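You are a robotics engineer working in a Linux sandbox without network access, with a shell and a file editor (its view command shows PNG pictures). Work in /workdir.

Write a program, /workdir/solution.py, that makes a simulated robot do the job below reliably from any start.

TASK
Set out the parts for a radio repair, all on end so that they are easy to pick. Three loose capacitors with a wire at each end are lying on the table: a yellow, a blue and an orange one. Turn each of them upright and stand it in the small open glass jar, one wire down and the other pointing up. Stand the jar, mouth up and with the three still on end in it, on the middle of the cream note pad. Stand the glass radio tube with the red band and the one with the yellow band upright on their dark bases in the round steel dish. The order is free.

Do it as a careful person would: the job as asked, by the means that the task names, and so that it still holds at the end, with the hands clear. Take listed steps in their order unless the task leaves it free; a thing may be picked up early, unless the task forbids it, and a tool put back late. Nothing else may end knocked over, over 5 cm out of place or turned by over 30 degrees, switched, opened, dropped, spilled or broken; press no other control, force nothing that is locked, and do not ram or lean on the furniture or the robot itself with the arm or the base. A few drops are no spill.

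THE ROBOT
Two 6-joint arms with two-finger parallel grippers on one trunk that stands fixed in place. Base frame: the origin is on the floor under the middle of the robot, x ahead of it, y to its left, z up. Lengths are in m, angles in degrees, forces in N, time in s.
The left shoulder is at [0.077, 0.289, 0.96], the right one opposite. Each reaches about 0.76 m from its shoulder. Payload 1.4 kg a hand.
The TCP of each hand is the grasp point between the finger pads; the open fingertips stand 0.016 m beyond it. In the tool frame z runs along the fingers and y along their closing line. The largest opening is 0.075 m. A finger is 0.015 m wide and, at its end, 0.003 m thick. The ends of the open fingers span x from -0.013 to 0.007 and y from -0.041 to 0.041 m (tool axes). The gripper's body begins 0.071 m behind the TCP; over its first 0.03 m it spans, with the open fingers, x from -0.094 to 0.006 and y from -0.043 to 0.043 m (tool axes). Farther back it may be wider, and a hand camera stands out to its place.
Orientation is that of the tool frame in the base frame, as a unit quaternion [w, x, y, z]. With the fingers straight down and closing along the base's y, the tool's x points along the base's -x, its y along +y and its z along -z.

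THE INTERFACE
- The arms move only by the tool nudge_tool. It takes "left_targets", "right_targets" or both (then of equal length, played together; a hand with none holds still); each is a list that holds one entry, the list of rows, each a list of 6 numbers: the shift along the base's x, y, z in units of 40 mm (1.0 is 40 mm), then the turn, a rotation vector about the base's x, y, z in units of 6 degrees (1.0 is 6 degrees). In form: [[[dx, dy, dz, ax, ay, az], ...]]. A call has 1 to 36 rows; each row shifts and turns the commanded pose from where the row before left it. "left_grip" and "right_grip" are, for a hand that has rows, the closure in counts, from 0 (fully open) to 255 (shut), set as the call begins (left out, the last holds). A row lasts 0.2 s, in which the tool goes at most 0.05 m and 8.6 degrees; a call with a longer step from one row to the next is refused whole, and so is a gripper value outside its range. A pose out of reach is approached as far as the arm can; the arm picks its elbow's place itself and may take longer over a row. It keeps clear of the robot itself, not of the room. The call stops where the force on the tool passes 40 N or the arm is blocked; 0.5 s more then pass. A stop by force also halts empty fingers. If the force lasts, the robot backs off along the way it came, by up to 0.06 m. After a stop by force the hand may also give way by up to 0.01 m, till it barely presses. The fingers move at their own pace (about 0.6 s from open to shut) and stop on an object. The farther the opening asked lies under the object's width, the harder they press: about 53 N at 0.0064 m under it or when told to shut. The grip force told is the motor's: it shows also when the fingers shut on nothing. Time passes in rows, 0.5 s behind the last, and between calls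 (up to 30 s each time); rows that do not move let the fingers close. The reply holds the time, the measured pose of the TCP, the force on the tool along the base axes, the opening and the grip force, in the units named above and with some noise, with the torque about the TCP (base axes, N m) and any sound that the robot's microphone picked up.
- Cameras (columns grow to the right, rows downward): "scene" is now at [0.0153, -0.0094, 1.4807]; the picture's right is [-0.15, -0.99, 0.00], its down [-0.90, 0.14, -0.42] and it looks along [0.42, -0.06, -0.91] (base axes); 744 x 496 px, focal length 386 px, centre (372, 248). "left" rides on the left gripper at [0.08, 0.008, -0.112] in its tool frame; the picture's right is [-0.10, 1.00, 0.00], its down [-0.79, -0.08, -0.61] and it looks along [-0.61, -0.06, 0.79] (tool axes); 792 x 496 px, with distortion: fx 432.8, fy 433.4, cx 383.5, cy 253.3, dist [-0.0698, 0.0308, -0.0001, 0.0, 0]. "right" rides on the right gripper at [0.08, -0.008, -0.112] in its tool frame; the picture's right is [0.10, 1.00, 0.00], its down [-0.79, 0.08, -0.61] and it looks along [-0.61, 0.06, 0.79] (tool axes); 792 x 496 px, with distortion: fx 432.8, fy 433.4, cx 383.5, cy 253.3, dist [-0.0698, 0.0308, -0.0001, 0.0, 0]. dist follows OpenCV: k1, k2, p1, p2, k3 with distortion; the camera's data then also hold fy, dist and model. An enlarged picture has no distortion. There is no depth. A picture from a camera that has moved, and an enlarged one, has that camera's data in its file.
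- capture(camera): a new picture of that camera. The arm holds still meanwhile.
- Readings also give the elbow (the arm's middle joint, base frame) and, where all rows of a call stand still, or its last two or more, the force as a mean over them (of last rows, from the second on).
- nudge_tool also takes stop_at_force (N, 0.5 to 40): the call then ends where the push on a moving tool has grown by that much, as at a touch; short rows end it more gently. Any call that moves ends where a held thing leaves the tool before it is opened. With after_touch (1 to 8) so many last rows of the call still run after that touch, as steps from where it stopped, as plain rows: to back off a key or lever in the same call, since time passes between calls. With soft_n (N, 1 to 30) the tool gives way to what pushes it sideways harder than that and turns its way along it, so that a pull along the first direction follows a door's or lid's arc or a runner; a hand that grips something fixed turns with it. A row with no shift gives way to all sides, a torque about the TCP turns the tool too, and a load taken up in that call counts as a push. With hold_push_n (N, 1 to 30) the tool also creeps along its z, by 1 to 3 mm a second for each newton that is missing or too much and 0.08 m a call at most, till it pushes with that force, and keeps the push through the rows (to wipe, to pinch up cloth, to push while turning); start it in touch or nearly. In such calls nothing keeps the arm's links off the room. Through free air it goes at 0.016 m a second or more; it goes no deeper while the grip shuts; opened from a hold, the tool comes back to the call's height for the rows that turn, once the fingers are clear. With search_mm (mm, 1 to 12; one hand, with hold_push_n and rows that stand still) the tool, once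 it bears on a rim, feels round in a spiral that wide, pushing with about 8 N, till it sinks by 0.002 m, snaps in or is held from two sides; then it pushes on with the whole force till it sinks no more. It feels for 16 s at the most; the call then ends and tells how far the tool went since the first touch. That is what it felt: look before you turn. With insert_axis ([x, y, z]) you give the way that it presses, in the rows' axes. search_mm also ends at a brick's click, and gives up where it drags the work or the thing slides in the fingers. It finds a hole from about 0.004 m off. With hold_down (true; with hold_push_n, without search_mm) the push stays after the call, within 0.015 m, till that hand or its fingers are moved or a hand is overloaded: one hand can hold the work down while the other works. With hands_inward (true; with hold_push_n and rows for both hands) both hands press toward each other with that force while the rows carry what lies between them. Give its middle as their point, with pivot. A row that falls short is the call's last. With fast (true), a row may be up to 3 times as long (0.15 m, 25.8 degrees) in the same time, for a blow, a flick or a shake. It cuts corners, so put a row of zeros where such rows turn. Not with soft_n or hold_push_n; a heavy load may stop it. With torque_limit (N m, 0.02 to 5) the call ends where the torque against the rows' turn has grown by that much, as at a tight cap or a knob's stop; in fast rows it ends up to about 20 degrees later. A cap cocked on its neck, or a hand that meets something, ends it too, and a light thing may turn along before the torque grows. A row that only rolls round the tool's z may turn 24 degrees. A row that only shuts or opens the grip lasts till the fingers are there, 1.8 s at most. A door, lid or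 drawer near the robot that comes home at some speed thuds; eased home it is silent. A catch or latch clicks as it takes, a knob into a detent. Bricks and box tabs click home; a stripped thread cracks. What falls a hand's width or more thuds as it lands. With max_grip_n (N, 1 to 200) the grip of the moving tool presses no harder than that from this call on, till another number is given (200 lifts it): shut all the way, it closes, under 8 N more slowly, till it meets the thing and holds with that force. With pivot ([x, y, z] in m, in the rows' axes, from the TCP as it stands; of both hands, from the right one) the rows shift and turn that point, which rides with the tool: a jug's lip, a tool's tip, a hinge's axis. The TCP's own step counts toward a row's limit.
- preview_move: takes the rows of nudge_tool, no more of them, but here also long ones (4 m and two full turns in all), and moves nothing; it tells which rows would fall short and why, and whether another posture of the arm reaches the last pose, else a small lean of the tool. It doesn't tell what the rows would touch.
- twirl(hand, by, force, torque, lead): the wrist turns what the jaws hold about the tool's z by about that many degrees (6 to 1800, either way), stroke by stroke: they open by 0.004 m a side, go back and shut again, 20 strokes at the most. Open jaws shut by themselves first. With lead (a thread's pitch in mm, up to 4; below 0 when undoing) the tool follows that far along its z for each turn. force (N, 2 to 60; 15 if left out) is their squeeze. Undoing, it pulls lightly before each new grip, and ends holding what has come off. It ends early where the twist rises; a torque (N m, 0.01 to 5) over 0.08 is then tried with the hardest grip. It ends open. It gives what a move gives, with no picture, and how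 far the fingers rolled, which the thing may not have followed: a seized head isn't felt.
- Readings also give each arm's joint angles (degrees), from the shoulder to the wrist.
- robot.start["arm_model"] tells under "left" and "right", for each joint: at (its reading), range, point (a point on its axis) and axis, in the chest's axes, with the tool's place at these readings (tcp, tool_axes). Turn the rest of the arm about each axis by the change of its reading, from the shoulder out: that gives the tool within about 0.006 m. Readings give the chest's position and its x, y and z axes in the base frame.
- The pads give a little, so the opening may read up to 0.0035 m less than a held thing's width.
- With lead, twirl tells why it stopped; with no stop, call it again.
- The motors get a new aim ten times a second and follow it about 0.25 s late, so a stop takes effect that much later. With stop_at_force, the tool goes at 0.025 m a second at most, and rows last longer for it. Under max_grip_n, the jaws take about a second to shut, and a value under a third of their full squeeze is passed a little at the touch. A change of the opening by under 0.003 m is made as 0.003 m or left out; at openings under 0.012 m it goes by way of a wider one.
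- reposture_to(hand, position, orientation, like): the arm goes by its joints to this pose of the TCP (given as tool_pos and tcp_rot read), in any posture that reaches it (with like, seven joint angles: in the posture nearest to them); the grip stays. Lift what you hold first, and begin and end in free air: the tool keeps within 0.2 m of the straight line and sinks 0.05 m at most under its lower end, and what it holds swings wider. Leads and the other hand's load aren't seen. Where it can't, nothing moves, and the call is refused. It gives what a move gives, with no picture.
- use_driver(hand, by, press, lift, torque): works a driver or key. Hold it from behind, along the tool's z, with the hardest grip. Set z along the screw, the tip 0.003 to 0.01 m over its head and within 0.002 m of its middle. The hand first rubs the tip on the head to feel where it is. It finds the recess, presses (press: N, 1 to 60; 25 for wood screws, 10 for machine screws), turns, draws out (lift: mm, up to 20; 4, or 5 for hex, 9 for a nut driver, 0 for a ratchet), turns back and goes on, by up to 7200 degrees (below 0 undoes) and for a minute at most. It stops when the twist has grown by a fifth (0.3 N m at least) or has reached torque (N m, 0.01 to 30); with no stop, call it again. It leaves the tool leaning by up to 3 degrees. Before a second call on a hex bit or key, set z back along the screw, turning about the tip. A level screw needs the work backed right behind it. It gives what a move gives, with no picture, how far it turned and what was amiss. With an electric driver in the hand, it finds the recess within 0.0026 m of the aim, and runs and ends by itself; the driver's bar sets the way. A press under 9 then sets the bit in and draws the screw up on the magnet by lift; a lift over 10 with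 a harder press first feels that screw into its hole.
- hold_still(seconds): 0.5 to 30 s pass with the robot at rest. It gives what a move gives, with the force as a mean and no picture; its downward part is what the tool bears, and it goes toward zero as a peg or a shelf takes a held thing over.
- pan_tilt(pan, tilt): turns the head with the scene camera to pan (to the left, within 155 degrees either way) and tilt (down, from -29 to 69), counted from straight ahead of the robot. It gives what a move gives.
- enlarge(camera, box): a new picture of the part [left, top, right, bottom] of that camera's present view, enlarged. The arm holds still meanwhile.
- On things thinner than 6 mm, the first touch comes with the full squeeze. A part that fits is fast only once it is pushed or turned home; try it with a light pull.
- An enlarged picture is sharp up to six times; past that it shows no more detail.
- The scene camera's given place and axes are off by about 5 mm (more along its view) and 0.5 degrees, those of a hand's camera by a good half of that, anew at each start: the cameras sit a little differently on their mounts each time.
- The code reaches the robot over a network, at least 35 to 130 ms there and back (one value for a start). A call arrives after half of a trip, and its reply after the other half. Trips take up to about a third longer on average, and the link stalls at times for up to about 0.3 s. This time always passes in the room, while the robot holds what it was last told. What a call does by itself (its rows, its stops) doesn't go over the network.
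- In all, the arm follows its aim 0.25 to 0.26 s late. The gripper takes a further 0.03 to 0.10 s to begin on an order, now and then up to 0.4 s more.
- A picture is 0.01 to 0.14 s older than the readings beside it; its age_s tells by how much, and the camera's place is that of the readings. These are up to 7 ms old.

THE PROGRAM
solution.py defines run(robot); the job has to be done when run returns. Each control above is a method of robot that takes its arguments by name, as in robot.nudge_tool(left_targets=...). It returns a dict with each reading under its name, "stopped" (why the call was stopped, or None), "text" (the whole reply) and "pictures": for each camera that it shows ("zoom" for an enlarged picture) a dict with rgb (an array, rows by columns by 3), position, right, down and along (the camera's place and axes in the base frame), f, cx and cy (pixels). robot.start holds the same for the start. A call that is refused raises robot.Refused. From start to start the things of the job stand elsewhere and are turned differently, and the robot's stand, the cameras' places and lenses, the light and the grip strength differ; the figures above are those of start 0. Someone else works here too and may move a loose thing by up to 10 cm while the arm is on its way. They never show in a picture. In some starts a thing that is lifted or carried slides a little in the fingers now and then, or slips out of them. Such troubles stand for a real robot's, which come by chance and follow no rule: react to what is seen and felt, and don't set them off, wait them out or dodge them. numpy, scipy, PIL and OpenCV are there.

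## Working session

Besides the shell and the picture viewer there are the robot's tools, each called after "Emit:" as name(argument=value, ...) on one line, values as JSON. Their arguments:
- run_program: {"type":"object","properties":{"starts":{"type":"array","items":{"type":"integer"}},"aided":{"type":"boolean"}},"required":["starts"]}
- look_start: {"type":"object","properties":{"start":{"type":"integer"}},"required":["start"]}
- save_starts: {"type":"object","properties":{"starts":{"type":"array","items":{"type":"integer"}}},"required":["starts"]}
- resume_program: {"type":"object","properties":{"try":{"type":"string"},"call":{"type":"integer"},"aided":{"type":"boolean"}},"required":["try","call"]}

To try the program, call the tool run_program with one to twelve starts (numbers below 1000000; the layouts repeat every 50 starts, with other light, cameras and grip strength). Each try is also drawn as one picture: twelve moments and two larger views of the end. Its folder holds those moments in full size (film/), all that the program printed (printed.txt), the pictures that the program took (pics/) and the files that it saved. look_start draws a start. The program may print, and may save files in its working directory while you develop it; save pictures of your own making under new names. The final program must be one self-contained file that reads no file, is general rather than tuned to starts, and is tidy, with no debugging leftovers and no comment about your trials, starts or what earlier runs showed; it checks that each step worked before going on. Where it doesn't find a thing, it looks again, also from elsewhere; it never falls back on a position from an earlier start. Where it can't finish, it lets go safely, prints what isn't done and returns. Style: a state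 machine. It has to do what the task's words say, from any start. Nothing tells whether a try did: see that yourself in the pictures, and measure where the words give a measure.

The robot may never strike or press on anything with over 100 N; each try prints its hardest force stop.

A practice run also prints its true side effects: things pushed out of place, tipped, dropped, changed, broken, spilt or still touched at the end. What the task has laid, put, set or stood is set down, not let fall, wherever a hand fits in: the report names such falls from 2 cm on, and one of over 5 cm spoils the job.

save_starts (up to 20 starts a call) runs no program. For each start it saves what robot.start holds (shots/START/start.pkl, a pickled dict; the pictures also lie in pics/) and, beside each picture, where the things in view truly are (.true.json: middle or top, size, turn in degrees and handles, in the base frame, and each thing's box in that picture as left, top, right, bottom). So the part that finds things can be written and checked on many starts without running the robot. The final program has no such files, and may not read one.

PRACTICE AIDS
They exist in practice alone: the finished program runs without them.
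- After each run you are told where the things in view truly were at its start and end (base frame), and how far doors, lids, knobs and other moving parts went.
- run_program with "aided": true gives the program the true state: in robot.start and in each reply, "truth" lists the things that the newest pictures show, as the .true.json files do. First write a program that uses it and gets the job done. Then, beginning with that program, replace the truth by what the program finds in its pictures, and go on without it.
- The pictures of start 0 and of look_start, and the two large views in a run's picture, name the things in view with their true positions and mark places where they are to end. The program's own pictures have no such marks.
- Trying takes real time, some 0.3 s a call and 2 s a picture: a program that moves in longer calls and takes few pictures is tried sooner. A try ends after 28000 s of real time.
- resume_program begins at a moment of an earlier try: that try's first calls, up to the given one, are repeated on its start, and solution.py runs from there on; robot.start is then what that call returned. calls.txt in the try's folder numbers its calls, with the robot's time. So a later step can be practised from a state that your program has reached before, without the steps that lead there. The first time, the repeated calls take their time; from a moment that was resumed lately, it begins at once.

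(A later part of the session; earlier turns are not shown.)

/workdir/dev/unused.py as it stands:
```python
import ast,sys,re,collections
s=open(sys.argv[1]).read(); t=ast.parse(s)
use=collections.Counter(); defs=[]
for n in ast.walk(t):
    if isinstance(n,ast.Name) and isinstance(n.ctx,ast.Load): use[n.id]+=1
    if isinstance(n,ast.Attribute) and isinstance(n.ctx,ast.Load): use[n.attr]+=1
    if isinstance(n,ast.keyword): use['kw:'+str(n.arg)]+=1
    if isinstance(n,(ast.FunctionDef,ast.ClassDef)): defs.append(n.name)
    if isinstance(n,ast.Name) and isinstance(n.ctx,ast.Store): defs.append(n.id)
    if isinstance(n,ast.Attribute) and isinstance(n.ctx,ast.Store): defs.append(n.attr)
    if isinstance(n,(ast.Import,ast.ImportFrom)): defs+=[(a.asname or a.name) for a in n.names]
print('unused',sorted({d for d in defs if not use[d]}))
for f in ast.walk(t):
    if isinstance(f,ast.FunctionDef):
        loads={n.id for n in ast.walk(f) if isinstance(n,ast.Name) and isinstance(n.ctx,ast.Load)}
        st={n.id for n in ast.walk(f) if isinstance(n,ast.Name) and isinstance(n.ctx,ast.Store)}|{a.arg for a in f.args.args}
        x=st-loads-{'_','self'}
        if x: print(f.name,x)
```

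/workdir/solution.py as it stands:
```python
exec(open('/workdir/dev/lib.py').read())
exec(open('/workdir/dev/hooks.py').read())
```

Emit:
run_program(starts=[176,63,113,129,150,153,155,157,161,169], aided=true)

```text
start 176: the program ran to its end; ended at 464 s after 242 calls; force stops 0; side effects: none; picture: runs/040_start176/film.png
truly, at the start (base frame, m): electrolytic capacitor middle [0.459, 0.055, 0.766], turned -44.0 degrees; nut jar top [0.424, -0.026, 0.764], turned -157.0 degrees; dipped film capacitor middle [0.371, -0.142, 0.767], turned -67.0 degrees; polyester capacitor middle [0.543, 0.097, 0.765], turned -104.0 degrees; small glass jar middle [0.424, -0.026, 0.786], turned -157.0 degrees; stock list pad middle [0.481, 0.297, 0.762], turned -51.0 degrees; six-volt radio tube middle [0.556, -0.184, 0.802], turned 38.0 degrees; dish top [0.429, -0.332, 0.774], turned -120.0 degrees; four-volt radio tube middle [0.597, -0.326, 0.807], turned -15.0 degrees; steel parts dish middle [0.429, -0.332, 0.781], turned -120.0 degrees; jar lid middle [0.62, 0.3, 0.766], turned -90.0 degrees; old paper capacitor middle [0.635, -0.235, 0.768], turned -80.0 degrees
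truly, at the end (base frame, m): electrolytic capacitor middle [0.488, 0.303, 0.814], turned -101.0 degrees; nut jar top [0.478, 0.301, 0.768], turned 154.0 degrees; dipped film capacitor middle [0.474, 0.305, 0.81], turned -117.0 degrees; polyester capacitor middle [0.477, 0.29, 0.815], turned 9.0 degrees; small glass jar middle [0.478, 0.301, 0.79], turned 154.0 degrees; stock list pad middle [0.481, 0.297, 0.762], turned -51.0 degrees; six-volt radio tube middle [0.455, -0.335, 0.816], turned 26.0 degrees; dish top [0.429, -0.332, 0.774], turned -120.0 degrees; four-volt radio tube middle [0.411, -0.315, 0.821], turned -10.0 degrees; steel parts dish middle [0.429, -0.332, 0.781], turned -120.0 degrees; sponge middle [0.55, -0.54, 0.776]
truly, parts that move: tester test key slides from 0 (shut) to 2 (open) mm: -0 at the start, -0 to -0 on the way, -0 at the end; tester range dial turns from 0 (shut) to 120 (open) degrees: 0 at the start, 0 to 0 on the way, 0 at the end; parts scale tare button slides from 0 (shut) to 2 (open) mm: -0 at the start, -0 to -0 on the way, -0 at the end
   STOP call 99 stopped in row 6 (left hand): the held thing left the tool; the commanded pose i 0.0382 0.0496
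Setback: the left arm stopped: stopped in row 6 (left hand): the held thing left the tool; the commanded pose is now the measured one.
END jar-pad [-3  4 28] caps [-4  4 46]/118 [10  2 50]/77 [ -1 -11  51]/92 tubes [26 -3 35]/0 [-18  17  40]/0
END calls 242 t 463.3 real 498 {'pan_tilt': 1, 'nudge_tool': 368, 'enlarge': 13, 'capture': 73}

start 63: the program ran to its end; ended at 432 s after 232 calls; force stops 0; side effects: none; picture: runs/040_start63/film.png
truly, at the start (base frame, m): electrolytic capacitor middle [0.505, 0.085, 0.766], turned 50.0 degrees; nut jar top [0.531, -0.057, 0.764], turned -178.0 degrees; dipped film capacitor middle [0.416, -0.124, 0.767], turned -87.0 degrees; polyester capacitor middle [0.635, 0.147, 0.765], turned 95.0 degrees; small glass jar middle [0.531, -0.057, 0.786], turned -178.0 degrees; stock list pad middle [0.484, 0.338, 0.762], turned -17.0 degrees; six-volt radio tube middle [0.611, -0.132, 0.802], turned 159.0 degrees; steel parts dish middle [0.472, -0.286, 0.781], turned 160.0 degrees
truly, at the end (base frame, m): electrolytic capacitor middle [0.495, 0.339, 0.814], turned 106.0 degrees; nut jar top [0.485, 0.34, 0.768], turned -140.0 degrees; dipped film capacitor middle [0.481, 0.333, 0.814], turned 59.0 degrees; polyester capacitor middle [0.482, 0.35, 0.814], turned 120.0 degrees; small glass jar middle [0.485, 0.34, 0.79], turned -140.0 degrees; stock list pad middle [0.484, 0.338, 0.762], turned -17.0 degrees; six-volt radio tube middle [0.506, -0.284, 0.816], turned 141.0 degrees; dish top [0.472, -0.286, 0.774], turned 160.0 degrees; four-volt radio tube middle [0.465, -0.309, 0.821], turned -7.0 degrees; steel parts dish middle [0.472, -0.286, 0.781], turned 160.0 degrees; sponge middle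 [0.6, -0.54, 0.776]
truly, parts that move: tester test key slides from 0 (shut) to 2 (open) mm: -0 at the start, -0 to -0 on the way, -0 at the end; tester range dial turns from 0 (shut) to 120 (open) degrees: 0 at the start, 0 to 0 on the way, 0 at the end; parts scale tare button slides from 0 (shut) to 2 (open) mm: -0 at the start, -0 to -0 on the way, -0 at the end
Setback: the blue capacitor is not seen where it should be.
END jar-pad [ 1  2 28] caps [-4 -7 50]/97 [10 -1 50]/81 [-3 10 50]/99 tubes [34  2 35]/0 [ -7 -23  40]/0
END calls 232 t 432.3 real 469 {'pan_tilt': 1, 'nudge_tool': 350, 'enlarge': 12, 'capture': 65}

start 113: the program ran to its end; ended at 419 s after 221 calls; force stops 0; side effects: none; picture: runs/040_start113/film.png
truly, at the start (base frame, m): electrolytic capacitor middle [0.505, 0.085, 0.766], turned 50.0 degrees; nut jar top [0.531, -0.057, 0.764], turned -178.0 degrees; dipped film capacitor middle [0.416, -0.124, 0.767], turned -87.0 degrees; polyester capacitor middle [0.635, 0.147, 0.765], turned 95.0 degrees; small glass jar middle [0.531, -0.057, 0.786], turned -178.0 degrees; stock list pad middle [0.484, 0.338, 0.762], turned -17.0 degrees; six-volt radio tube middle [0.611, -0.132, 0.802], turned 159.0 degrees; steel parts dish middle [0.472, -0.286, 0.781], turned 160.0 degrees
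truly, at the end (base frame, m): electrolytic capacitor middle [0.492, 0.342, 0.815], turned -149.0 degrees; nut jar top [0.482, 0.339, 0.768], turned -139.0 degrees; dipped film capacitor middle [0.475, 0.334, 0.815], turned 31.0 degrees; polyester capacitor middle [0.48, 0.35, 0.814], turned 102.0 degrees; small glass jar middle [0.482, 0.339, 0.79], turned -139.0 degrees; stock list pad middle [0.484, 0.338, 0.762], turned -17.0 degrees; six-volt radio tube middle [0.502, -0.285, 0.816], turned 143.0 degrees; dish top [0.472, -0.286, 0.774], turned 160.0 degrees; four-volt radio tube middle [0.461, -0.309, 0.821], turned -8.0 degrees; steel parts dish middle [0.472, -0.286, 0.781], turned 160.0 degrees; sponge middle [0.6, -0.54, 0.776]
truly, parts that move: tester test key slides from 0 (shut) to 2 (open) mm: -0 at the start, -0 to -0 on the way, -0 at the end; tester range dial turns from 0 (shut) to 120 (open) degrees: 0 at the start, 0 to 0 on the way, 0 at the end; parts scale tare button slides from 0 (shut) to 2 (open) mm: -0 at the start, -0 to -0 on the way, -0 at the end
END jar-pad [-2  1 28] caps [-7 -5 51]/90 [10  3 51]/91 [-2 11 50]/99 tubes [30  1 35]/0 [-11 -23  40]/0
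END calls 221 t 418.9 real 456 {'pan_tilt': 1, 'nudge_tool': 335, 'enlarge': 12, 'capture': 69}

start 129: the program ran to its end; ended at 423 s after 225 calls; force stops 0; side effects: none; picture: runs/040_start129/film.png
truly, at the start (base frame, m): electrolytic capacitor middle [0.375, -0.074, 0.766], turned 162.0 degrees; nut jar top [0.473, -0.124, 0.764], turned 166.0 degrees; dipped film capacitor middle [0.395, -0.221, 0.767], turned -169.0 degrees; polyester capacitor middle [0.537, -0.04, 0.765], turned 95.0 degrees; small glass jar middle [0.473, -0.124, 0.786], turned 166.0 degrees; stock list pad middle [0.5, 0.224, 0.762], turned 155.0 degrees; six-volt radio tube middle [0.53, -0.21, 0.802], turned 148.0 degrees; dish top [0.466, -0.434, 0.774], turned 96.0 degrees; four-volt radio tube middle [0.477, -0.302, 0.807], turned 165.0 degrees; steel parts dish middle [0.466, -0.434, 0.781], turned 96.0 degrees; old paper capacitor middle [0.635, -0.285, 0.768], turned -80.0 degrees; large carbon resistor middle [0.635, -0.05, 0.764], turned -82.0 degrees
truly, at the end (base frame, m): electrolytic capacitor middle [0.507, 0.231, 0.81], turned -40.0 degrees; nut jar top [0.499, 0.225, 0.768], turned -161.0 degrees; dipped film capacitor middle [0.501, 0.217, 0.815], turned -84.0 degrees; polyester capacitor middle [0.49, 0.231, 0.815], turned 141.0 degrees; small glass jar middle [0.499, 0.225, 0.79], turned -161.0 degrees; stock list pad middle [0.5, 0.224, 0.762], turned 155.0 degrees; six-volt radio tube middle [0.498, -0.441, 0.816], turned 121.0 degrees; dish top [0.466, -0.434, 0.774], turned 96.0 degrees; four-volt radio tube middle [0.447, -0.451, 0.821], turned 165.0 degrees; steel parts dish middle [0.466, -0.434, 0.781], turned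 96.0 degrees; sponge middle [0.55, -0.59, 0.776]
truly, parts that move: tester test key slides from 0 (shut) to 2 (open) mm: -0 at the start, -0 to -0 on the way, -0 at the end; tester range dial turns from 0 (shut) to 120 (open) degrees: 0 at the start, 0 to 0 on the way, 0 at the end; parts scale tare button slides from 0 (shut) to 2 (open) mm: -0 at the start, -0 to -0 on the way, -0 at the end
Setback: the jar is not seen where it should be.
END jar-pad [-1  1 28] caps [ 2 -8 51]/83 [ 8  6 46]/64 [-9  6 51]/95 tubes [32 -7 35]/0 [-19 -17  40]/0
END calls 225 t 422.9 real 454 {'pan_tilt': 1, 'nudge_tool': 335, 'enlarge': 13, 'capture': 67}

start 150: the program ran to its end; ended at 410 s after 219 calls; force stops 0; side effects: none; picture: runs/040_start150/film.png
truly, at the start (base frame, m): electrolytic capacitor middle [0.415, 0.092, 0.766], turned 88.0 degrees; nut jar top [0.541, -0.055, 0.764], turned 9.0 degrees; dipped film capacitor middle [0.443, -0.192, 0.767], turned -176.0 degrees; polyester capacitor middle [0.518, 0.117, 0.765], turned -16.0 degrees; small glass jar middle [0.541, -0.055, 0.786], turned 9.0 degrees; stock list pad middle [0.452, 0.267, 0.762], turned -60.0 degrees; six-volt radio tube middle [0.546, -0.156, 0.802], turned -133.0 degrees; dish top [0.49, -0.414, 0.774], turned 124.0 degrees; four-volt radio tube middle [0.546, -0.263, 0.807], turned -24.0 degrees; steel parts dish middle [0.49, -0.414, 0.781], turned 124.0 degrees; jar lid middle [0.62, 0.25, 0.766], turned -90.0 degrees; large carbon resistor middle [0.635, -0.05, 0.764], turned -82.0 degrees; old paper capacitor middle [0.635, -0.285, 0.768], turned -80.0 degrees
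truly, at the end (base frame, m): electrolytic capacitor middle [0.443, 0.266, 0.814], turned 175.0 degrees; nut jar top [0.453, 0.267, 0.768], turned 45.0 degrees; dipped film capacitor middle [0.46, 0.262, 0.814], turned -53.0 degrees; polyester capacitor middle [0.453, 0.278, 0.815], turned -101.0 degrees; small glass jar middle [0.453, 0.267, 0.79], turned 45.0 degrees; stock list pad middle [0.452, 0.267, 0.762], turned -60.0 degrees; six-volt radio tube middle [0.516, -0.42, 0.816], turned -163.0 degrees; dish top [0.49, -0.414, 0.774], turned 124.0 degrees; four-volt radio tube middle [0.483, -0.387, 0.821], turned -72.0 degrees; steel parts dish middle [0.49, -0.414, 0.781], turned 124.0 degrees; sponge middle [0.55, -0.59, 0.776]
truly, parts that move: tester test key slides from 0 (shut) to 2 (open) mm: -0 at the start, -0 to -0 on the way, -0 at the end; tester range dial turns from 0 (shut) to 120 (open) degrees: 0 at the start, 0 to 0 on the way, 0 at the end; parts scale tare button slides from 0 (shut) to 2 (open) mm: -0 at the start, -0 to -0 on the way, -0 at the end; left sprung contact slides from 0 (shut) to 1 (open) mm: -0 at the start, -0 to -0 on the way, -0 at the end
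END jar-pad [ 1  0 28] caps [ 7 -5 50]/81 [-10  -1  50]/92 [ 0 11 51]/97 tubes [26 -6 35]/0 [-7 27 40]/0
END calls 219 t 410.2 real 453 {'pan_tilt': 1, 'nudge_tool': 333, 'enlarge': 11, 'capture': 65}

start 153: the program ran to its end; ended at 435 s after 226 calls; force stops 0; side effects: none; picture: runs/040_start153/film.png
truly, at the start (base frame, m): electrolytic capacitor middle [0.483, 0.014, 0.766], turned 20.0 degrees; nut jar top [0.61, 0.034, 0.764], turned 157.0 degrees; dipped film capacitor middle [0.451, -0.178, 0.767], turned -111.0 degrees; polyester capacitor middle [0.617, 0.131, 0.765], turned 152.0 degrees; small glass jar middle [0.61, 0.034, 0.786], turned 157.0 degrees; stock list pad middle [0.467, 0.311, 0.762], turned -42.0 degrees; six-volt radio tube middle [0.598, -0.126, 0.802], turned 108.0 degrees; four-volt radio tube middle [0.635, -0.249, 0.807], turned 162.0 degrees; steel parts dish middle [0.542, -0.394, 0.781], turned 13.0 degrees; jar lid middle [0.67, 0.25, 0.766], turned -90.0 degrees; large carbon resistor middle [0.685, -0.05, 0.764], turned -82.0 degrees
truly, at the end (base frame, m): electrolytic capacitor middle [0.479, 0.317, 0.814], turned -138.0 degrees; nut jar top [0.47, 0.311, 0.768], turned -177.0 degrees; dipped film capacitor middle [0.468, 0.303, 0.815], turned 68.0 degrees; polyester capacitor middle [0.465, 0.32, 0.814], turned 111.0 degrees; small glass jar middle [0.47, 0.311, 0.79], turned -177.0 degrees; stock list pad middle [0.467, 0.311, 0.762], turned -42.0 degrees; six-volt radio tube middle [0.574, -0.401, 0.816], turned 76.0 degrees; dish top [0.542, -0.394, 0.774], turned 13.0 degrees; four-volt radio tube middle [0.525, -0.416, 0.821], turned 172.0 degrees; steel parts dish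 middle [0.542, -0.394, 0.781], turned 13.0 degrees; sponge middle [0.6, -0.59, 0.776]
truly, parts that move: tester test key slides from 0 (shut) to 2 (open) mm: -0 at the start, -0 to -0 on the way, -0 at the end; tester range dial turns from 0 (shut) to 120 (open) degrees: 0 at the start, 0 to 0 on the way, 0 at the end; left sprung contact slides from 0 (shut) to 1 (open) mm: -0 at the start, -0 to -0 on the way, -0 at the end; parts scale tare button slides from 0 (shut) to 2 (open) mm: -0 at the start, -0 to -0 on the way, -0 at the end
END jar-pad [ 3  0 28] caps [-2 -8 51]/83 [ 9  6 50]/96 [-5  9 50]/100 tubes [32 -7 35]/0 [-17 -22  40]/0
END calls 226 t 434.4 real 472 {'pan_tilt': 1, 'nudge_tool': 351, 'enlarge': 11, 'capture': 70}

start 155: the program ran to its end; ended at 443 s after 220 calls; force stops 0; side effects: none; picture: runs/040_start155/film.png
truly, at the start (base frame, m): electrolytic capacitor middle [0.398, 0.194, 0.766], turned -20.0 degrees; nut jar top [0.385, 0.092, 0.764], turned 100.0 degrees; dipped film capacitor middle [0.479, 0.029, 0.767], turned 176.0 degrees; polyester capacitor middle [0.507, 0.196, 0.765], turned -100.0 degrees; small glass jar middle [0.385, 0.092, 0.786], turned 100.0 degrees; stock list pad middle [0.402, 0.362, 0.762], turned -70.0 degrees; six-volt radio tube middle [0.541, -0.017, 0.802], turned -19.0 degrees; dish top [0.405, -0.279, 0.774], turned -7.0 degrees; four-volt radio tube middle [0.469, -0.122, 0.807], turned -8.0 degrees; steel parts dish middle [0.405, -0.279, 0.781], turned -7.0 degrees; large carbon resistor middle [0.635, 0.05, 0.764], turned -82.0 degrees; jar lid middle [0.62, 0.35, 0.766], turned -90.0 degrees
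truly, at the end (base frame, m): electrolytic capacitor middle [0.411, 0.368, 0.814], turned -137.0 degrees; nut jar top [0.403, 0.362, 0.768], turned 148.0 degrees; dipped film capacitor middle [0.402, 0.354, 0.815], turned -101.0 degrees; polyester capacitor middle [0.394, 0.368, 0.814], turned -44.0 degrees; small glass jar middle [0.403, 0.362, 0.79], turned 148.0 degrees; stock list pad middle [0.402, 0.362, 0.762], turned -70.0 degrees; six-volt radio tube middle [0.436, -0.277, 0.816], turned -47.0 degrees; dish top [0.405, -0.279, 0.774], turned -7.0 degrees; four-volt radio tube middle [0.395, -0.305, 0.821], turned -3.0 degrees; steel parts dish middle [0.405, -0.279, 0.781], turned -7.0 degrees; sponge middle [0.55, -0.49, 0.776]; unsealed disc pouch middle [0.51, -0.78, 0.764], turned -96.0 degrees
truly, parts that move: tester test key slides from 0 (shut) to 2 (open) mm: -0 at the start, -0 to -0 on the way, -0 at the end; tester range dial turns from 0 (shut) to 120 (open) degrees: 0 at the start, 0 to 0 on the way, 0 at the end; left sprung contact slides from 0 (shut) to 1 (open) mm: -0 at the start, -0 to -0 on the way, -0 at the end; parts scale tare button slides from 0 (shut) to 2 (open) mm: -0 at the start, -0 to -0 on the way, -0 at the end; right sprung contact slides from 0 (shut) to 1 (open) mm: -0 at the start, -0 to -0 on the way, -0 at the end
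END jar-pad [ 1  0 28] caps [-1 -8 51]/94 [ 8  6 50]/90 [-9  6 50]/100 tubes [31  2 35]/0 [-10 -26  40]/0
END calls 220 t 442.4 real 478 {'pan_tilt': 1, 'nudge_tool': 359, 'enlarge': 11, 'capture': 64}

start 157: the program ran to its end; ended at 445 s after 226 calls; force stops 0; side effects: none; picture: runs/040_start157/film.png
truly, at the start (base frame, m): electrolytic capacitor middle [0.322, 0.11, 0.766], turned -41.0 degrees; nut jar top [0.39, -0.067, 0.764], turned 68.0 degrees; dipped film capacitor middle [0.334, -0.044, 0.767], turned -91.0 degrees; polyester capacitor middle [0.488, 0.065, 0.765], turned 163.0 degrees; small glass jar middle [0.39, -0.067, 0.786], turned 68.0 degrees; stock list pad middle [0.385, 0.357, 0.762], turned 19.0 degrees; six-volt radio tube middle [0.525, -0.012, 0.802], turned 82.0 degrees; dish top [0.428, -0.27, 0.774], turned 89.0 degrees; four-volt radio tube middle [0.518, -0.078, 0.807], turned -170.0 degrees; steel parts dish middle [0.428, -0.27, 0.781], turned 89.0 degrees; old paper capacitor middle [0.585, -0.235, 0.768], turned -80.0 degrees; large carbon resistor middle [0.585, 0.0, 0.764], turned -82.0 degrees; film resistor middle [0.635, -0.035, 0.764], turned -102.0 degrees; jar lid middle [0.57, 0.3, 0.766], turned -90.0 degrees
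truly, at the end (base frame, m): electrolytic capacitor middle [0.393, 0.364, 0.815], turned -133.0 degrees; nut jar top [0.386, 0.357, 0.768], turned 130.0 degrees; dipped film capacitor middle [0.387, 0.349, 0.815], turned 128.0 degrees; polyester capacitor middle [0.379, 0.365, 0.814], turned 128.0 degrees; small glass jar middle [0.386, 0.357, 0.79], turned 130.0 degrees; stock list pad middle [0.385, 0.357, 0.762], turned 19.0 degrees; six-volt radio tube middle [0.457, -0.267, 0.816], turned 19.0 degrees; dish top [0.428, -0.27, 0.774], turned 89.0 degrees; four-volt radio tube middle [0.418, -0.297, 0.821], turned -166.0 degrees; sponge middle [0.5, -0.54, 0.776]; steel parts dish middle [0.428, -0.27, 0.781], turned 89.0 degrees; parts scale tare button middle [0.604, -0.51, 0.779], slid to -0.0 (shut 0.0, open 0.002)
truly, parts that move: parts scale tare button slides from 0 (shut) to 2 (open) mm: -0 at the start, -0 to -0 on the way, -0 at the end; tester test key slides from 0 (shut) to 2 (open) mm: -0 at the start, -0 to -0 on the way, -0 at the end; tester range dial turns from 0 (shut) to 120 (open) degrees: 0 at the start, 0 to 0 on the way, 0 at the end; left sprung contact slides from 0 (shut) to 1 (open) mm: -0 at the start, -0 to -0 on the way, -0 at the end
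Setback: the orange capacitor is not seen where it should be.
END jar-pad [ 1  0 28] caps [ 1 -8 51]/84 [ 7  7 51]/95 [-7  8 50]/101 tubes [29  3 35]/0 [-10 -27  40]/0
END calls 226 t 445.0 real 481 {'pan_tilt': 1, 'nudge_tool': 356, 'enlarge': 12, 'capture': 67}

start 161: the program ran to its end; ended at 501 s after 253 calls; force stops 0; side effects: none; picture: runs/040_start161/film.png
truly, at the start (base frame, m): electrolytic capacitor middle [0.442, -0.06, 0.766], turned -32.0 degrees; nut jar top [0.45, 0.037, 0.764], turned -47.0 degrees; dipped film capacitor middle [0.503, -0.167, 0.767], turned 27.0 degrees; polyester capacitor middle [0.579, -0.029, 0.765], turned -58.0 degrees; small glass jar middle [0.45, 0.037, 0.786], turned -47.0 degrees; stock list pad middle [0.454, 0.246, 0.762], turned 15.0 degrees; six-volt radio tube middle [0.582, -0.216, 0.802], turned -80.0 degrees; four-volt radio tube middle [0.637, -0.299, 0.807], turned 89.0 degrees; steel parts dish middle [0.475, -0.355, 0.781], turned 25.0 degrees
truly, at the end (base frame, m): electrolytic capacitor middle [0.462, 0.252, 0.815], turned -168.0 degrees; nut jar top [0.454, 0.247, 0.768], turned -13.0 degrees; dipped film capacitor middle [0.449, 0.24, 0.814], turned 27.0 degrees; polyester capacitor middle [0.449, 0.256, 0.814], turned -98.0 degrees; small glass jar middle [0.454, 0.247, 0.79], turned -13.0 degrees; stock list pad middle [0.454, 0.246, 0.762], turned 15.0 degrees; six-volt radio tube middle [0.504, -0.358, 0.816], turned -104.0 degrees; dish top [0.475, -0.355, 0.774], turned 25.0 degrees; four-volt radio tube middle [0.459, -0.375, 0.821], turned 105.0 degrees; steel parts dish middle [0.475, -0.355, 0.781], turned 25.0 degrees; sponge middle [0.6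, -0.59, 0.776]
truly, parts that move: tester test key slides from 0 (shut) to 2 (open) mm: -0 at the start, -0 to -0 on the way, -0 at the end; tester range dial turns from 0 (shut) to 120 (open) degrees: 0 at the start, 0 to 0 on the way, 0 at the end; parts scale tare button slides from 0 (shut) to 2 (open) mm: -0 at the start, -0 to -0 on the way, -0 at the end; right sprung contact slides from 0 (shut) to 1 (open) mm: -0 at the start, -0 to -0 on the way, -0 at the end; left sprung contact slides from 0 (shut) to 1 (open) mm: -0 at the start, -0 to -0 on the way, -0 at the end
END jar-pad [ 0  1 28] caps [-5 -7 50]/100 [ 8  5 51]/91 [-5  9 50]/99 tubes [29 -3 35]/0 [-16 -20  40]/0
END calls 253 t 500.2 real 535 {'pan_tilt': 1, 'nudge_tool': 396, 'enlarge': 12, 'capture': 79}

start 169: the program ran to its end; ended at 443 s after 224 calls; force stops 0; side effects: none; picture: runs/040_start169/film.png
truly, at the start (base frame, m): electrolytic capacitor middle [0.472, 0.058, 0.766], turned -117.0 degrees; nut jar top [0.529, -0.09, 0.764], turned -38.0 degrees; dipped film capacitor middle [0.4, -0.144, 0.767], turned -127.0 degrees; polyester capacitor middle [0.569, 0.035, 0.765], turned -98.0 degrees; small glass jar middle [0.529, -0.09, 0.786], turned -38.0 degrees; stock list pad middle [0.48, 0.241, 0.762], turned -85.0 degrees; six-volt radio tube middle [0.588, -0.191, 0.802], turned 36.0 degrees; dish top [0.445, -0.389, 0.774], turned 2.0 degrees; four-volt radio tube middle [0.495, -0.191, 0.807], turned -88.0 degrees; steel parts dish middle [0.445, -0.389, 0.781], turned 2.0 degrees; jar lid middle [0.62, 0.25, 0.766], turned -90.0 degrees; old paper capacitor middle [0.635, -0.285, 0.768], turned -80.0 degrees
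truly, at the end (base frame, m): electrolytic capacitor middle [0.481, 0.237, 0.814], turned 91.0 degrees; nut jar top [0.476, 0.245, 0.768], turned -5.0 degrees; dipped film capacitor middle [0.469, 0.245, 0.81], turned 69.0 degrees; polyester capacitor middle [0.484, 0.253, 0.815], turned -125.0 degrees; small glass jar middle [0.476, 0.245, 0.79], turned -5.0 degrees; stock list pad middle [0.48, 0.241, 0.762], turned -85.0 degrees; six-volt radio tube middle [0.473, -0.396, 0.816], turned 10.0 degrees; dish top [0.445, -0.389, 0.774], turned 2.0 degrees; four-volt radio tube middle [0.44, -0.362, 0.821], turned -146.0 degrees; steel parts dish middle [0.445, -0.389, 0.781], turned 2.0 degrees; sponge middle [0.55, -0.59, 0.776]
truly, parts that move: tester test key slides from 0 (shut) to 2 (open) mm: -0 at the start, -0 to -0 on the way, -0 at the end; tester range dial turns from 0 (shut) to 120 (open) degrees: 0 at the start, 0 to 0 on the way, 0 at the end; left sprung contact slides from 0 (shut) to 1 (open) mm: -0 at the start, -0 to -0 on the way, -0 at the end; parts scale tare button slides from 0 (shut) to 2 (open) mm: -0 at the start, -0 to -0 on the way, -0 at the end
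END jar-pad [-4  4 28] caps [-7  0 46]/116 [ 5 -8 50]/99 [ 8  8 51]/94 tubes [28 -7 35]/0 [-5 27 40]/0
END calls 224 t 442.3 real 464 {'pan_tilt': 1, 'nudge_tool': 347, 'enlarge': 11, 'capture': 71}
```

```bash
cd /workdir && cat src/*.py > solution.py && wc -l solution.py && awk 'length>115' solution.py | head && python3 dev/unused.py solution.py && python3 -c "import ast;ast.parse(open('solution.py').read())" && grep -n -i -E "truth|open\(|pickle|debug|TODO|start [0-9]|trial|imwrite|save" solution.py | head -20
```

```text
2193 solution.py
unused ['_', '__getitem__', '__init__', '__matmul__']
1831:    TRIAL_VIEWS = [(0, 10, 0), (60, 25, 0), (115, -40, 0), (0, 0, 15), (-60, 25, 0), (-115, -40, 0)]
1956:            for count, (off, tilt, lean) in enumerate(self.TRIAL_VIEWS):
```

```bash
cd /workdir && sed -n 1,520p solution.py
```

```text
"""Sets out the parts for a radio repair.

Two radio tubes are stood in the steel dish, the glass jar is stood on the middle of the note
pad, and three capacitors are turned upright and stood in the jar.

The program is a state machine (see Job). The head camera surveys the bench, the hand cameras
refine what it found, and one Kalman filter (see World) estimates both the places of the things
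and the errors of the arms and cameras. After each thing the bench is surveyed anew, and the
next step is chosen from what is seen there.
"""
import itertools
from contextlib import suppress
from dataclasses import dataclass, replace
from functools import cached_property

import cv2
import numpy as np
from scipy.linalg import block_diag
from scipy.spatial import ConvexHull, cKDTree
from scipy.spatial.transform import Rotation

MM = 0.001
DEG = np.pi / 180
UP = np.array([0.0, 0.0, 1.0])
TABLE = 0.76
SIDES = {"left": 1, "right": -1}


class Setback(Exception):
    """A step did not work; the job goes on from a new look at the bench."""


# ---------------------------------------------------------------- geometry

def turn(vector):
    return cv2.Rodrigues(np.asarray(vector, float))[0]


def turn_vector(matrix):
    return Rotation.from_matrix(matrix).as_rotvec()


def unit(vector):
    return vector / (np.linalg.norm(vector, axis=-1, keepdims=True) + 1e-12)


def level(heading):
    """The level unit vector with this heading."""
    return np.array([np.cos(heading), np.sin(heading), 0.0])


def heading_of(vector):
    return np.arctan2(vector[1], vector[0])


def wrap(angle):
    return (angle + np.pi) % (2 * np.pi) - np.pi


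def angle_between(a, b):
    return np.arccos(np.clip(unit(a) @ unit(b), -1, 1))


def flat_distance(a, b):
    return np.linalg.norm((a - b)[..., :2], axis=-1)


def axes_along(z, towards=(1.0, 0.3, 0.2)):
    """Axes whose third one is z and whose first one faces `towards`."""
    z = unit(np.asarray(z, float))
    y = unit(np.cross(z, towards))
    return np.column_stack([np.cross(y, z), y, z])


def hand_axes(heading, tilt=0.0, lean=0.0):
    """Tool axes: fingers down, tilted to point along the heading, then leant to its left."""
    return turn(UP * heading) @ turn([lean, 0, 0]) @ turn([0, -tilt, 0]) @ np.diag([-1.0, 1.0, -1.0])


@dataclass(frozen=True)
class Pose:
    p: np.ndarray
    R: np.ndarray

    def __matmul__(self, other):
        return Pose(self.p + self.R @ other.p, self.R @ other.R)

    def inverse(self):
        return Pose(-self.R.T @ self.p, self.R.T)

    def apply(self, points):
        return np.asarray(points) @ self.R.T + self.p

    def shifted(self, shift):
        return Pose(self.p + shift, self.R)

    def angle_to(self, other):
        return np.linalg.norm(turn_vector(other.R @ self.R.T))

    def line_to(self, other, step=10 * MM, step_angle=3 * DEG):
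        """Evenly spaced poses on the straight way to the other pose, this one left out."""
        way, twist = other.p - self.p, turn_vector(other.R @ self.R.T)
        count = int(max(np.linalg.norm(way) / step, np.linalg.norm(twist) / step_angle)) + 1
        return [Pose(self.p + way * t, turn(twist * t) @ self.R) for t in np.arange(1, count + 1) / count]

    @property
    def axis(self):
        return self.R[:, 2]


def pose_from(position, *axes):
    return Pose(np.array(position, float), Rotation.from_matrix(np.column_stack(axes)).as_matrix())


class Convex:
    """A convex solid."""

    def __init__(self, points):
        self.points = points
        planes = np.unique(ConvexHull(points).equations.round(7), axis=0)
        self.normals, self.offsets = planes[:, :3], planes[:, 3]

    def distance(self, points):
        """A lower bound of the distance to each point; below zero inside."""
        return (points @ self.normals.T + self.offsets).max(axis=-1)

    def hides(self, eye, points, margin=0.0):
        """Whether the solid lies between the eye and each point."""
        start = self.normals @ eye + self.offsets - margin
        rate = (points - eye) @ self.normals.T + 1e-12
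        crossing = -start / rate
        enter = np.where(rate < 0, crossing, 0.0).max(axis=1)
        leave = np.where(rate > 0, crossing, 1.0).min(axis=1)
        return np.maximum(enter, 0.0) < np.minimum(leave, 1.0)


def rings(profile, count=24):
    """Points on a body of revolution about z, from its (height, radius) pairs."""
    angle = np.arange(count) * 2 * np.pi / count
    return np.vstack([np.column_stack([r * np.cos(angle), r * np.sin(angle), np.full(count, z)])
                      for z, r in profile])


def box(xs, ys, zs):
    return np.array(list(itertools.product(xs, ys, zs)), float)


# ---------------------------------------------------------------- the arms

class Chain:
    """Kinematics of an arm: base yaw, three pitch joints, wrist yaw and roll."""

    MARGIN = 4 * DEG
    LEAST_BEND = 17 * DEG
    HAND_BALLS = MM * np.array([(-8, 0, -17, 34), (-40, 0, -75, 59), (-61, 0, -187, 46), (83, 0, -122, 18)])
    BODY_BOXES = MM * np.array([(0, 168, 434, 865, 5), (300, 59, 0, 968, 75)])

    def __init__(self, model, chest):
        self.moving = [i for i, (low, high) in enumerate(model["range"]) if low < high]
        self.at = np.radians(model["at"])[self.moving]
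        self.limits = np.radians(model["range"])[self.moving]
        self.points = chest.apply(np.array(model["point"])[self.moving])
        self.axes = unit(np.array(model["axis"])[self.moving] @ chest.R.T)
        self.tool = chest @ pose_from(model["tcp"], *model["tool_axes"])

        base, shoulder, elbow, wrist, yaw_point, roll_point = self.points
        centre = roll_point + self.axes[5] * ((yaw_point - roll_point) @ self.axes[5])
        self.centre_in_tool = self.tool.inverse().apply(centre)
        self.shoulder = np.array([flat_distance(shoulder, base), shoulder[2]])
        self.links = [np.linalg.norm(b - a) for a, b in ((shoulder, elbow), (elbow, wrist), (wrist, centre))]
        self.signs = np.ones(6)
        self.zero = self._angles(self.tool)
        nudged = self._angles(self.forward(self.at + DEG)[0])
        self.signs = np.sign(wrap(nudged - self.zero))

    def forward(self, q):
        """The tool's pose, the joints' places and the Jacobian."""
        link, axes, points = Pose(np.zeros(3), np.eye(3)), [], []
        for point, axis, angle in zip(self.points, self.axes, q - self.at):
            axes.append(link.R @ axis)
            points.append(link.apply(point))
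            rotation = turn(axis * angle)
            link = link @ Pose(point - rotation @ point, rotation)
        tool, axes, points = link @ self.tool, np.array(axes), np.array(points)
        return tool, points, np.vstack([np.cross(axes, tool.p - points).T, axes.T])

    def _angles(self, pose):
        """The closed-form inverse, in angles that count from the stretched arm."""
        upper, fore, hand = self.links
        centre = pose.apply(self.centre_in_tool) - self.points[0] * [1, 1, 0]
        heading = heading_of(centre)
        x, _, z = (turn(-UP * heading) @ pose.R).T
        pitch = np.arctan2(z[0], -z[2])
        out = np.hypot(centre[0], centre[1]) - hand * np.sin(pitch) - self.shoulder[0]
        up = centre[2] + hand * np.cos(pitch) - self.shoulder[1]
        cosine = (out ** 2 + up ** 2 - upper ** 2 - fore ** 2) / (2 * upper * fore)
        if abs(cosine) > np.cos(self.LEAST_BEND / 2):
            return None
        bend = np.arccos(cosine)
        rise = np.arctan2(up, out) + np.arctan2(fore * np.sin(bend), upper + fore * np.cos(bend))
        normal = np.array([-np.cos(pitch), 0, -np.sin(pitch)])
        roll = np.arctan2(np.cross(normal, x) @ z, normal @ x)
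        return np.array([heading, rise, bend, pitch - rise + bend, np.arcsin(z[1]), roll])

    def inverse(self, pose):
        """The joint angles for a pose, limits aside, or None where it is too far."""
        angles = self._angles(pose)
        return None if angles is None else self.at + self.signs * wrap(angles - self.zero)

    def body_gap(self, q):
        """How far the hand is from the robot's stand and from the arms' bases."""
        x, y, z = self.forward(q)[0].apply(self.HAND_BALLS[:, :3]).T
        gaps = []
        for middle, front, half_width, top, skin in self.BODY_BOXES:
            outside = np.maximum([x - front, abs(abs(y) - middle) - half_width, z - top], 0)
            gaps.append(np.linalg.norm(outside, axis=0) - skin - self.HAND_BALLS[:, 3])
        return np.min(gaps)

    def room(self, q):
        """How far, as an angle, a posture is from a limit, the stretched elbow or the robot's body."""
        bend = self.zero[2] + self.signs[2] * (q[2] - self.at[2])
        to_limits = np.minimum(q - self.limits[:, 0], self.limits[:, 1] - q).min()
        room = min(to_limits - self.MARGIN, bend - self.LEAST_BEND)
        return room if room < -self.MARGIN else min(room, self.body_gap(q) * DEG / (2 * MM))


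# ---------------------------------------------------------------- shapes

# The gripper in the tool frame; the points of a finger count from its inner face.
OPEN = 75 * MM
FINGER = MM * np.array([
    (6.5, 0, 16), (-6.5, 0, 16), (6.5, 3.5, 16), (-6.5, 3.5, 16), (-66, 0, -44), (-94, 0, -60),
    (-94, 24, -62), (6.5, 0, -65), (6.5, 24, -62)])
FINGERTIP = MM * np.array([
    (6, 0.8, 16), (-5, 0.8, 16.3), (6, 3, 15.2), (-27.6, 0.8, -8), (6, 7.6, -10)])
FINGER_SOLID = Convex(FINGER)
HAND_SOLIDS = [
    Convex(MM * box((-94, 6), (-55, 55), (-95, -63))),
    Convex(MM * box((-94, -12), (-32, 32), (-145, -95))),
    Convex(MM * box((-105, 15), (-55, 55), (-215, -135))),
    Convex(MM * np.vstack([box((68, 98), (-23, 23), (-137, -107)), box((-15,), (-20, 20), (-137, -112))])),
]
HAND_BODY = np.vstack([solid.points for solid in HAND_SOLIDS])


def on_finger(points, side, width):
    """Takes points of one finger's frame to the tool frame."""
    return (points + [0, width / 2, 0]) * [1, side, 1]


def from_finger(points, side, width):
    return points * [1, side, 1] - [0, width / 2, 0]


@dataclass(frozen=True, eq=False)
class Feature:
    """What a picture shows of a thing: the outline of a convex part, a thin line or a rim."""
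    style: str
    colour: str
    contrast: float
    points: np.ndarray
    width: float = 0.0
    doubt: float = 0.3 * MM
    behind: tuple = ()
    telling: bool = True


@dataclass(eq=False)
class Thing:
    """One of the things of the job. Its z axis is its axis of symmetry.

    `frame` holds its axes, or None while it is not found; `holder` is the hand that has it.
    """
    name: str
    kind: str
    colour: str
    features: list
    profile: np.ndarray
    frame: np.ndarray = None
    holder: str = None

    @property
    def width(self):
        return 2 * self.profile[:, 1].max()

    @cached_property
    def sections(self):
        """The profile's (height, radius) pairs, a few millimetres apart."""
        steps = np.r_[0, np.cumsum(np.linalg.norm(np.diff(self.profile, axis=0), axis=1))]
        spots = np.union1d(steps, np.arange(0, steps[-1], 3 * MM + self.width / 20))
        return np.column_stack([np.interp(spots, steps, column) for column in self.profile.T])

    @cached_property
    def surface(self):
        if self.kind == "pad":
            return box(np.linspace(-0.5, 0.5, 16), np.linspace(-0.5, 0.5, 12), (1,)) * PAD_SIZE
        return np.vstack([rings([(z, r)], 1 + int(r / (0.8 * MM))) for z, r in self.sections])

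    @cached_property
    def body(self):
        return Convex(rings(self.profile[self.profile[:, 1] > 0], 12))

    def hides(self, eye, points):
        """Whether it lies between the eye and each point, both given in its frame."""
        if self.kind in ("jar", "pad"):
            return np.zeros(len(points), bool)
        hidden = self.body.hides(eye, points)
        if self.kind == "dish" and eye[2] > DISH_RIM[0]:
            at_rim = eye + (points - eye) * (eye[2] - DISH_RIM[0]) / np.maximum(eye[2] - points[:, 2:], MM)
            hidden &= np.maximum(flat_distance(at_rim, 0), flat_distance(points, 0)) > DISH_RIM[1]
        return hidden

    def distance(self, points):
        """How far each point, given in the thing's frame, is from it; below zero inside."""
        along = np.abs(points[:, 2:] - self.sections[:, 0])
        across = np.hypot(points[:, :1], points[:, 1:2]) - self.sections[:, 1]
        return np.where(along < 2 * MM, across, np.hypot(along, np.maximum(across, 0))).min(axis=1)


def circle(height, radius):
    points = rings([(height, radius)], 48)
    return np.vstack([points, points[:1]])


WIRE_END = 46.5 * MM
JAR_HEIGHT, JAR_NECK, JAR_FLOOR = 52 * MM, 18 * MM, 4 * MM
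JAR_RING = (41 * MM, 21.5 * MM)
PAD_SIZE = MM * np.array([127, 90, 4])
BAND_HEIGHT = 32 * MM
DISH_RIM = (41 * MM, 73 * MM)
DISH_FLOOR = (14 * MM, 63 * MM)
GRIP_AT = {"capacitor": 9.5 * MM, "tube": 45 * MM, "jar": 27 * MM}  # along the thing's axis


def capacitor(colour, half_profile):
    half = MM * np.array(half_profile, float)
    body = np.vstack([half[::-1] * [-1, 1], half])
    wires = [Feature("line", "grey", 0.12, np.outer([half[-1, 0] + 4 * MM, WIRE_END - MM], end * UP),
                     width=MM, doubt=0.2 * MM, behind=(Convex(rings(body, 12)),), telling=False)
             for end in (-1, 1)]
    profile = np.vstack([(-WIRE_END, 0), (body[0, 0], 0), body, (body[-1, 0], 0), (WIRE_END, 0)])
    return Thing(f"{colour} capacitor", "capacitor", colour,
                 [Feature("outline", colour, 0.35, rings(body))] + wires, profile)


def tube(colour, height):
    base = MM * np.array([(0, 13.2), (18, 13.2), (19, 15.2), (24.5, 15.2)])
    band = MM * np.array([(26.5, 16), (37.5, 16.2)])
    bulb = MM * np.array([(38.5, 16.5), (52, 16), (height - 26, 11), (height - 15, 11), (height - 8, 4)])
    cap = MM * np.array([(height - 7.5, 3.65), (height, 3.65)])

    def solid(*parts):
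        return Convex(rings(np.vstack(parts), 12))

    features = [
        Feature("outline", "dark", 0.25, rings(base), doubt=0.5 * MM, behind=(solid(band, bulb),)),
        Feature("outline", colour, 0.3, rings(band), doubt=MM, behind=(solid(bulb), solid(base))),
        Feature("outline", "yellow", 0.35, rings(cap), behind=(solid(bulb),)),
    ]
    return Thing(f"tube with the {colour} band", "tube", colour, features, np.vstack([base, band, bulb, cap]))


def things_of_the_job():
    jar_profile = MM * np.array([(0, 22), (4, 24.5), (32, 24.5), (42, 23), (44, 20.5), (52, 20.5)])
    edge_on = Convex(rings(np.array(JAR_RING) + MM * np.array([(-0.6, -2.5), (0.6, -2.5)])))
    jar_ring = Feature("line", "olive", 0.04, circle(*JAR_RING), width=3.5 * MM, behind=(edge_on,))
    pad_edge = Feature("outline", "cream", 0.05, box((-0.5, 0.5), (-0.5, 0.5), (0, 1)) * PAD_SIZE)
    dish_profile = MM * np.array([(14, 63), (42, 71), (42, 75), (0, 67)])
    dish_rim = Feature("rim", "grey", 0.15, circle(*DISH_RIM), doubt=1.5 * MM)
    return [
        capacitor("blue", [(14, 6), (15, 5)]),
        capacitor("orange", [(10, 7), (13.5, 6.1), (16, 3.6), (17, 1)]),
        capacitor("yellow", [(11.5, 5), (13, 4), (13.5, 2.5)]),
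        Thing("jar", "jar", "olive", [jar_ring], jar_profile),
        tube("red", 85),
        tube("yellow", 95),
        Thing("note pad", "pad", "cream", [pad_edge], np.array([(0, 0), (PAD_SIZE[2], 0)])),
        Thing("dish", "dish", "grey", [dish_rim], dish_profile),
    ]


# ---------------------------------------------------------------- pictures

HUES = {"blue": (215, 30), "orange": (21, 15), "red": (5, 15), "yellow": (48, 19)}


@dataclass
class Marks:
    """Points along a feature, with their pixels and the normals of the feature there."""
    feature: Feature
    points: np.ndarray
    pixels: np.ndarray
    normals: np.ndarray
    scale: float
    share: float


def share_of(traced):
    """How much of a thing's telling features is in sight; each counts up to 1."""
    return sum(marks.share for marks in traced if marks.feature.telling)


def pixel_grid(reach, step):
    steps = np.arange(-reach, reach + step / 2, step)
    return np.stack(np.meshgrid(steps, steps), axis=-1).reshape(-1, 2)


def camera_of(picture):
    return pose_from(picture["position"], picture["right"], picture["down"], picture["along"])


class View:
    """A picture, balanced so that the bench is white, and its camera as the robot tells it."""

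    def __init__(self, picture, white):
        self.camera = camera_of(picture)
        self.focal = np.array([picture["f"], picture.get("fy") or picture["f"]])
        self.centre = np.array([picture["cx"], picture["cy"]]) - 0.5
        self.radial = np.zeros(2) if picture.get("dist") is None else np.array(picture["dist"][:2])
        rgb = cv2.GaussianBlur(picture["rgb"].astype(np.float32), (0, 0), 0.7)
        self.rgb = np.minimum(rgb / white, 255 / white.max()).astype(np.float32)
        self.rgb /= np.percentile(self.rgb[::4, ::4, 1], 80)
        self.size = np.array(rgb.shape[1::-1])
        self.fields = {}
        self.side = self.posture = self.width = None

    def field(self, colour):
        """How much of a colour each pixel has."""
        if colour not in self.fields:
            red, green, blue = cv2.split(self.rgb)
            if colour in HUES:
                hue, saturation, value = cv2.split(cv2.cvtColor(self.rgb, cv2.COLOR_RGB2HSV))
                off = ((hue - HUES[colour][0] + 180) % 360 - 180) / HUES[colour][1]
                amount = np.exp(-off ** 4) * saturation * value / (value + 0.15)
            elif colour == "olive":
                amount = np.minimum(green - blue, 0.25 * (green - blue) + 3 * (green - red))
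                amount = np.clip(cv2.GaussianBlur(amount, (0, 0), 0.8), -0.02, 0.2)
            elif colour == "cream":
                amount = np.clip((red + green - 2 * blue) / (red + green + 0.3), -0.02, 0.11)
            elif colour == "dark":
                amount = 1 - np.minimum(red / 2 + green / 2, 0.7)
            else:
                amount = green
            self.fields[colour] = amount.astype(np.float32)
        return self.fields[colour]

    def project(self, local):
        """The pixels of points given in the camera's frame; far off for those not ahead."""
        ahead = local[..., 2:] > np.maximum(0.02, 0.6 * np.hypot(local[..., :1], local[..., 1:2]))
        flat = np.where(ahead, local[..., :2] / np.maximum(local[..., 2:], 0.02), 3.0)
        square = (flat ** 2).sum(axis=-1, keepdims=True)
        return self.centre + self.focal * flat * (1 + square * (self.radial[0] + square * self.radial[1]))

    def contains(self, pixels, border=3):
        return ((pixels > border) & (pixels < self.size - 1 - border)).all(axis=-1)

    def sample(self, colour, pixels):
        return cv2.remap(self.field(colour), pixels.astype(np.float32), None, cv2.INTER_LINEAR,
                         borderMode=cv2.BORDER_REPLICATE)

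    def trace(self, feature, pose, hidden):
        """The visible marks of a feature whose thing has this pose in the camera's frame."""
        local = pose.apply(feature.points)
        corners = self.project(local)
        order = np.arange(len(corners))
        if feature.style == "outline":
            if corners.max() > 1.5 * self.size[0]:
                return None
            order = cv2.convexHull(corners.astype(np.float32), returnPoints=False).ravel()
            order = np.append(order, order[0])
        sides = np.diff(corners[order], axis=0)
        lengths = np.r_[0, np.cumsum(np.linalg.norm(sides, axis=1))]
        count = int(np.clip(lengths[-1] / 5, 6, 48))
        if feature.style != "outline":
            lengths = order
        spots = (np.arange(count) + 0.5) / count * lengths[-1]
        points = np.column_stack([np.interp(spots, lengths, column) for column in feature.points[order].T])
        normals = unit(sides[np.maximum(np.searchsorted(lengths, spots) - 1, 0)][:, ::-1] * [1, -1])
        pixels = self.project(pose.apply(points))
        seen = self.contains(pixels) & ~hidden(points)
        for solid in feature.behind:
            seen &= ~solid.hides(pose.inverse().p, points)
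        if seen.sum() < 3:
            return None
        return Marks(feature, points[seen], pixels[seen], normals[seen],
                     self.focal[0] / local[:, 2].mean(), seen.mean())

    def response(self, marks, shifts, slack):
        """How well the picture fits each mark at each shift; 1 is a clear fit."""
        feature = marks.feature
        at = marks.pixels[:, None] + shifts
        across = marks.normals[:, None] * (slack + 0.6 * feature.width * marks.scale)
        inner, outer = self.sample(feature.colour, at - across), self.sample(feature.colour, at + across)
        if feature.style == "outline":
            fit = inner - outer
        elif feature.style == "rim":
            fit = np.abs(inner - outer)
        else:
            core = marks.normals[:, None] * 0.25 * feature.width * marks.scale
            fit = (self.sample(feature.colour, at - core) + self.sample(feature.colour, at + core)
                   - inner - outer) / 2
            if feature.colour == "grey":
                fit = np.abs(fit)
            fit = fit - np.abs(inner - outer) / 4
        return fit / feature.contrast * self.contains(at)

    def offsets(self, marks, shift, reach):
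        """How far along its normal each mark truly lies, and whether it was found."""
        steps = np.arange(-reach, reach + 0.1, 0.25)
        fit = self.response(marks, shift + steps[:, None] * marks.normals[:, None], 1.3)
        best = (fit * (1 - 0.4 * (steps / reach) ** 2)).argmax(axis=1)
        rows = np.arange(len(best))
        peak = fit[rows, best]
        top = np.maximum(fit - 0.7 * peak[:, None], 0) * (np.abs(steps - steps[best, None]) < 3)
        found = (peak > 0.5) & (best > 0) & (best < len(steps) - 1)
        return top @ steps / (top.sum(axis=1) + 1e-9) + marks.normals @ shift, found


def stitched(left, right):
    """One picture from two enlargements that lie side by side, at the exposure of the darker."""
```

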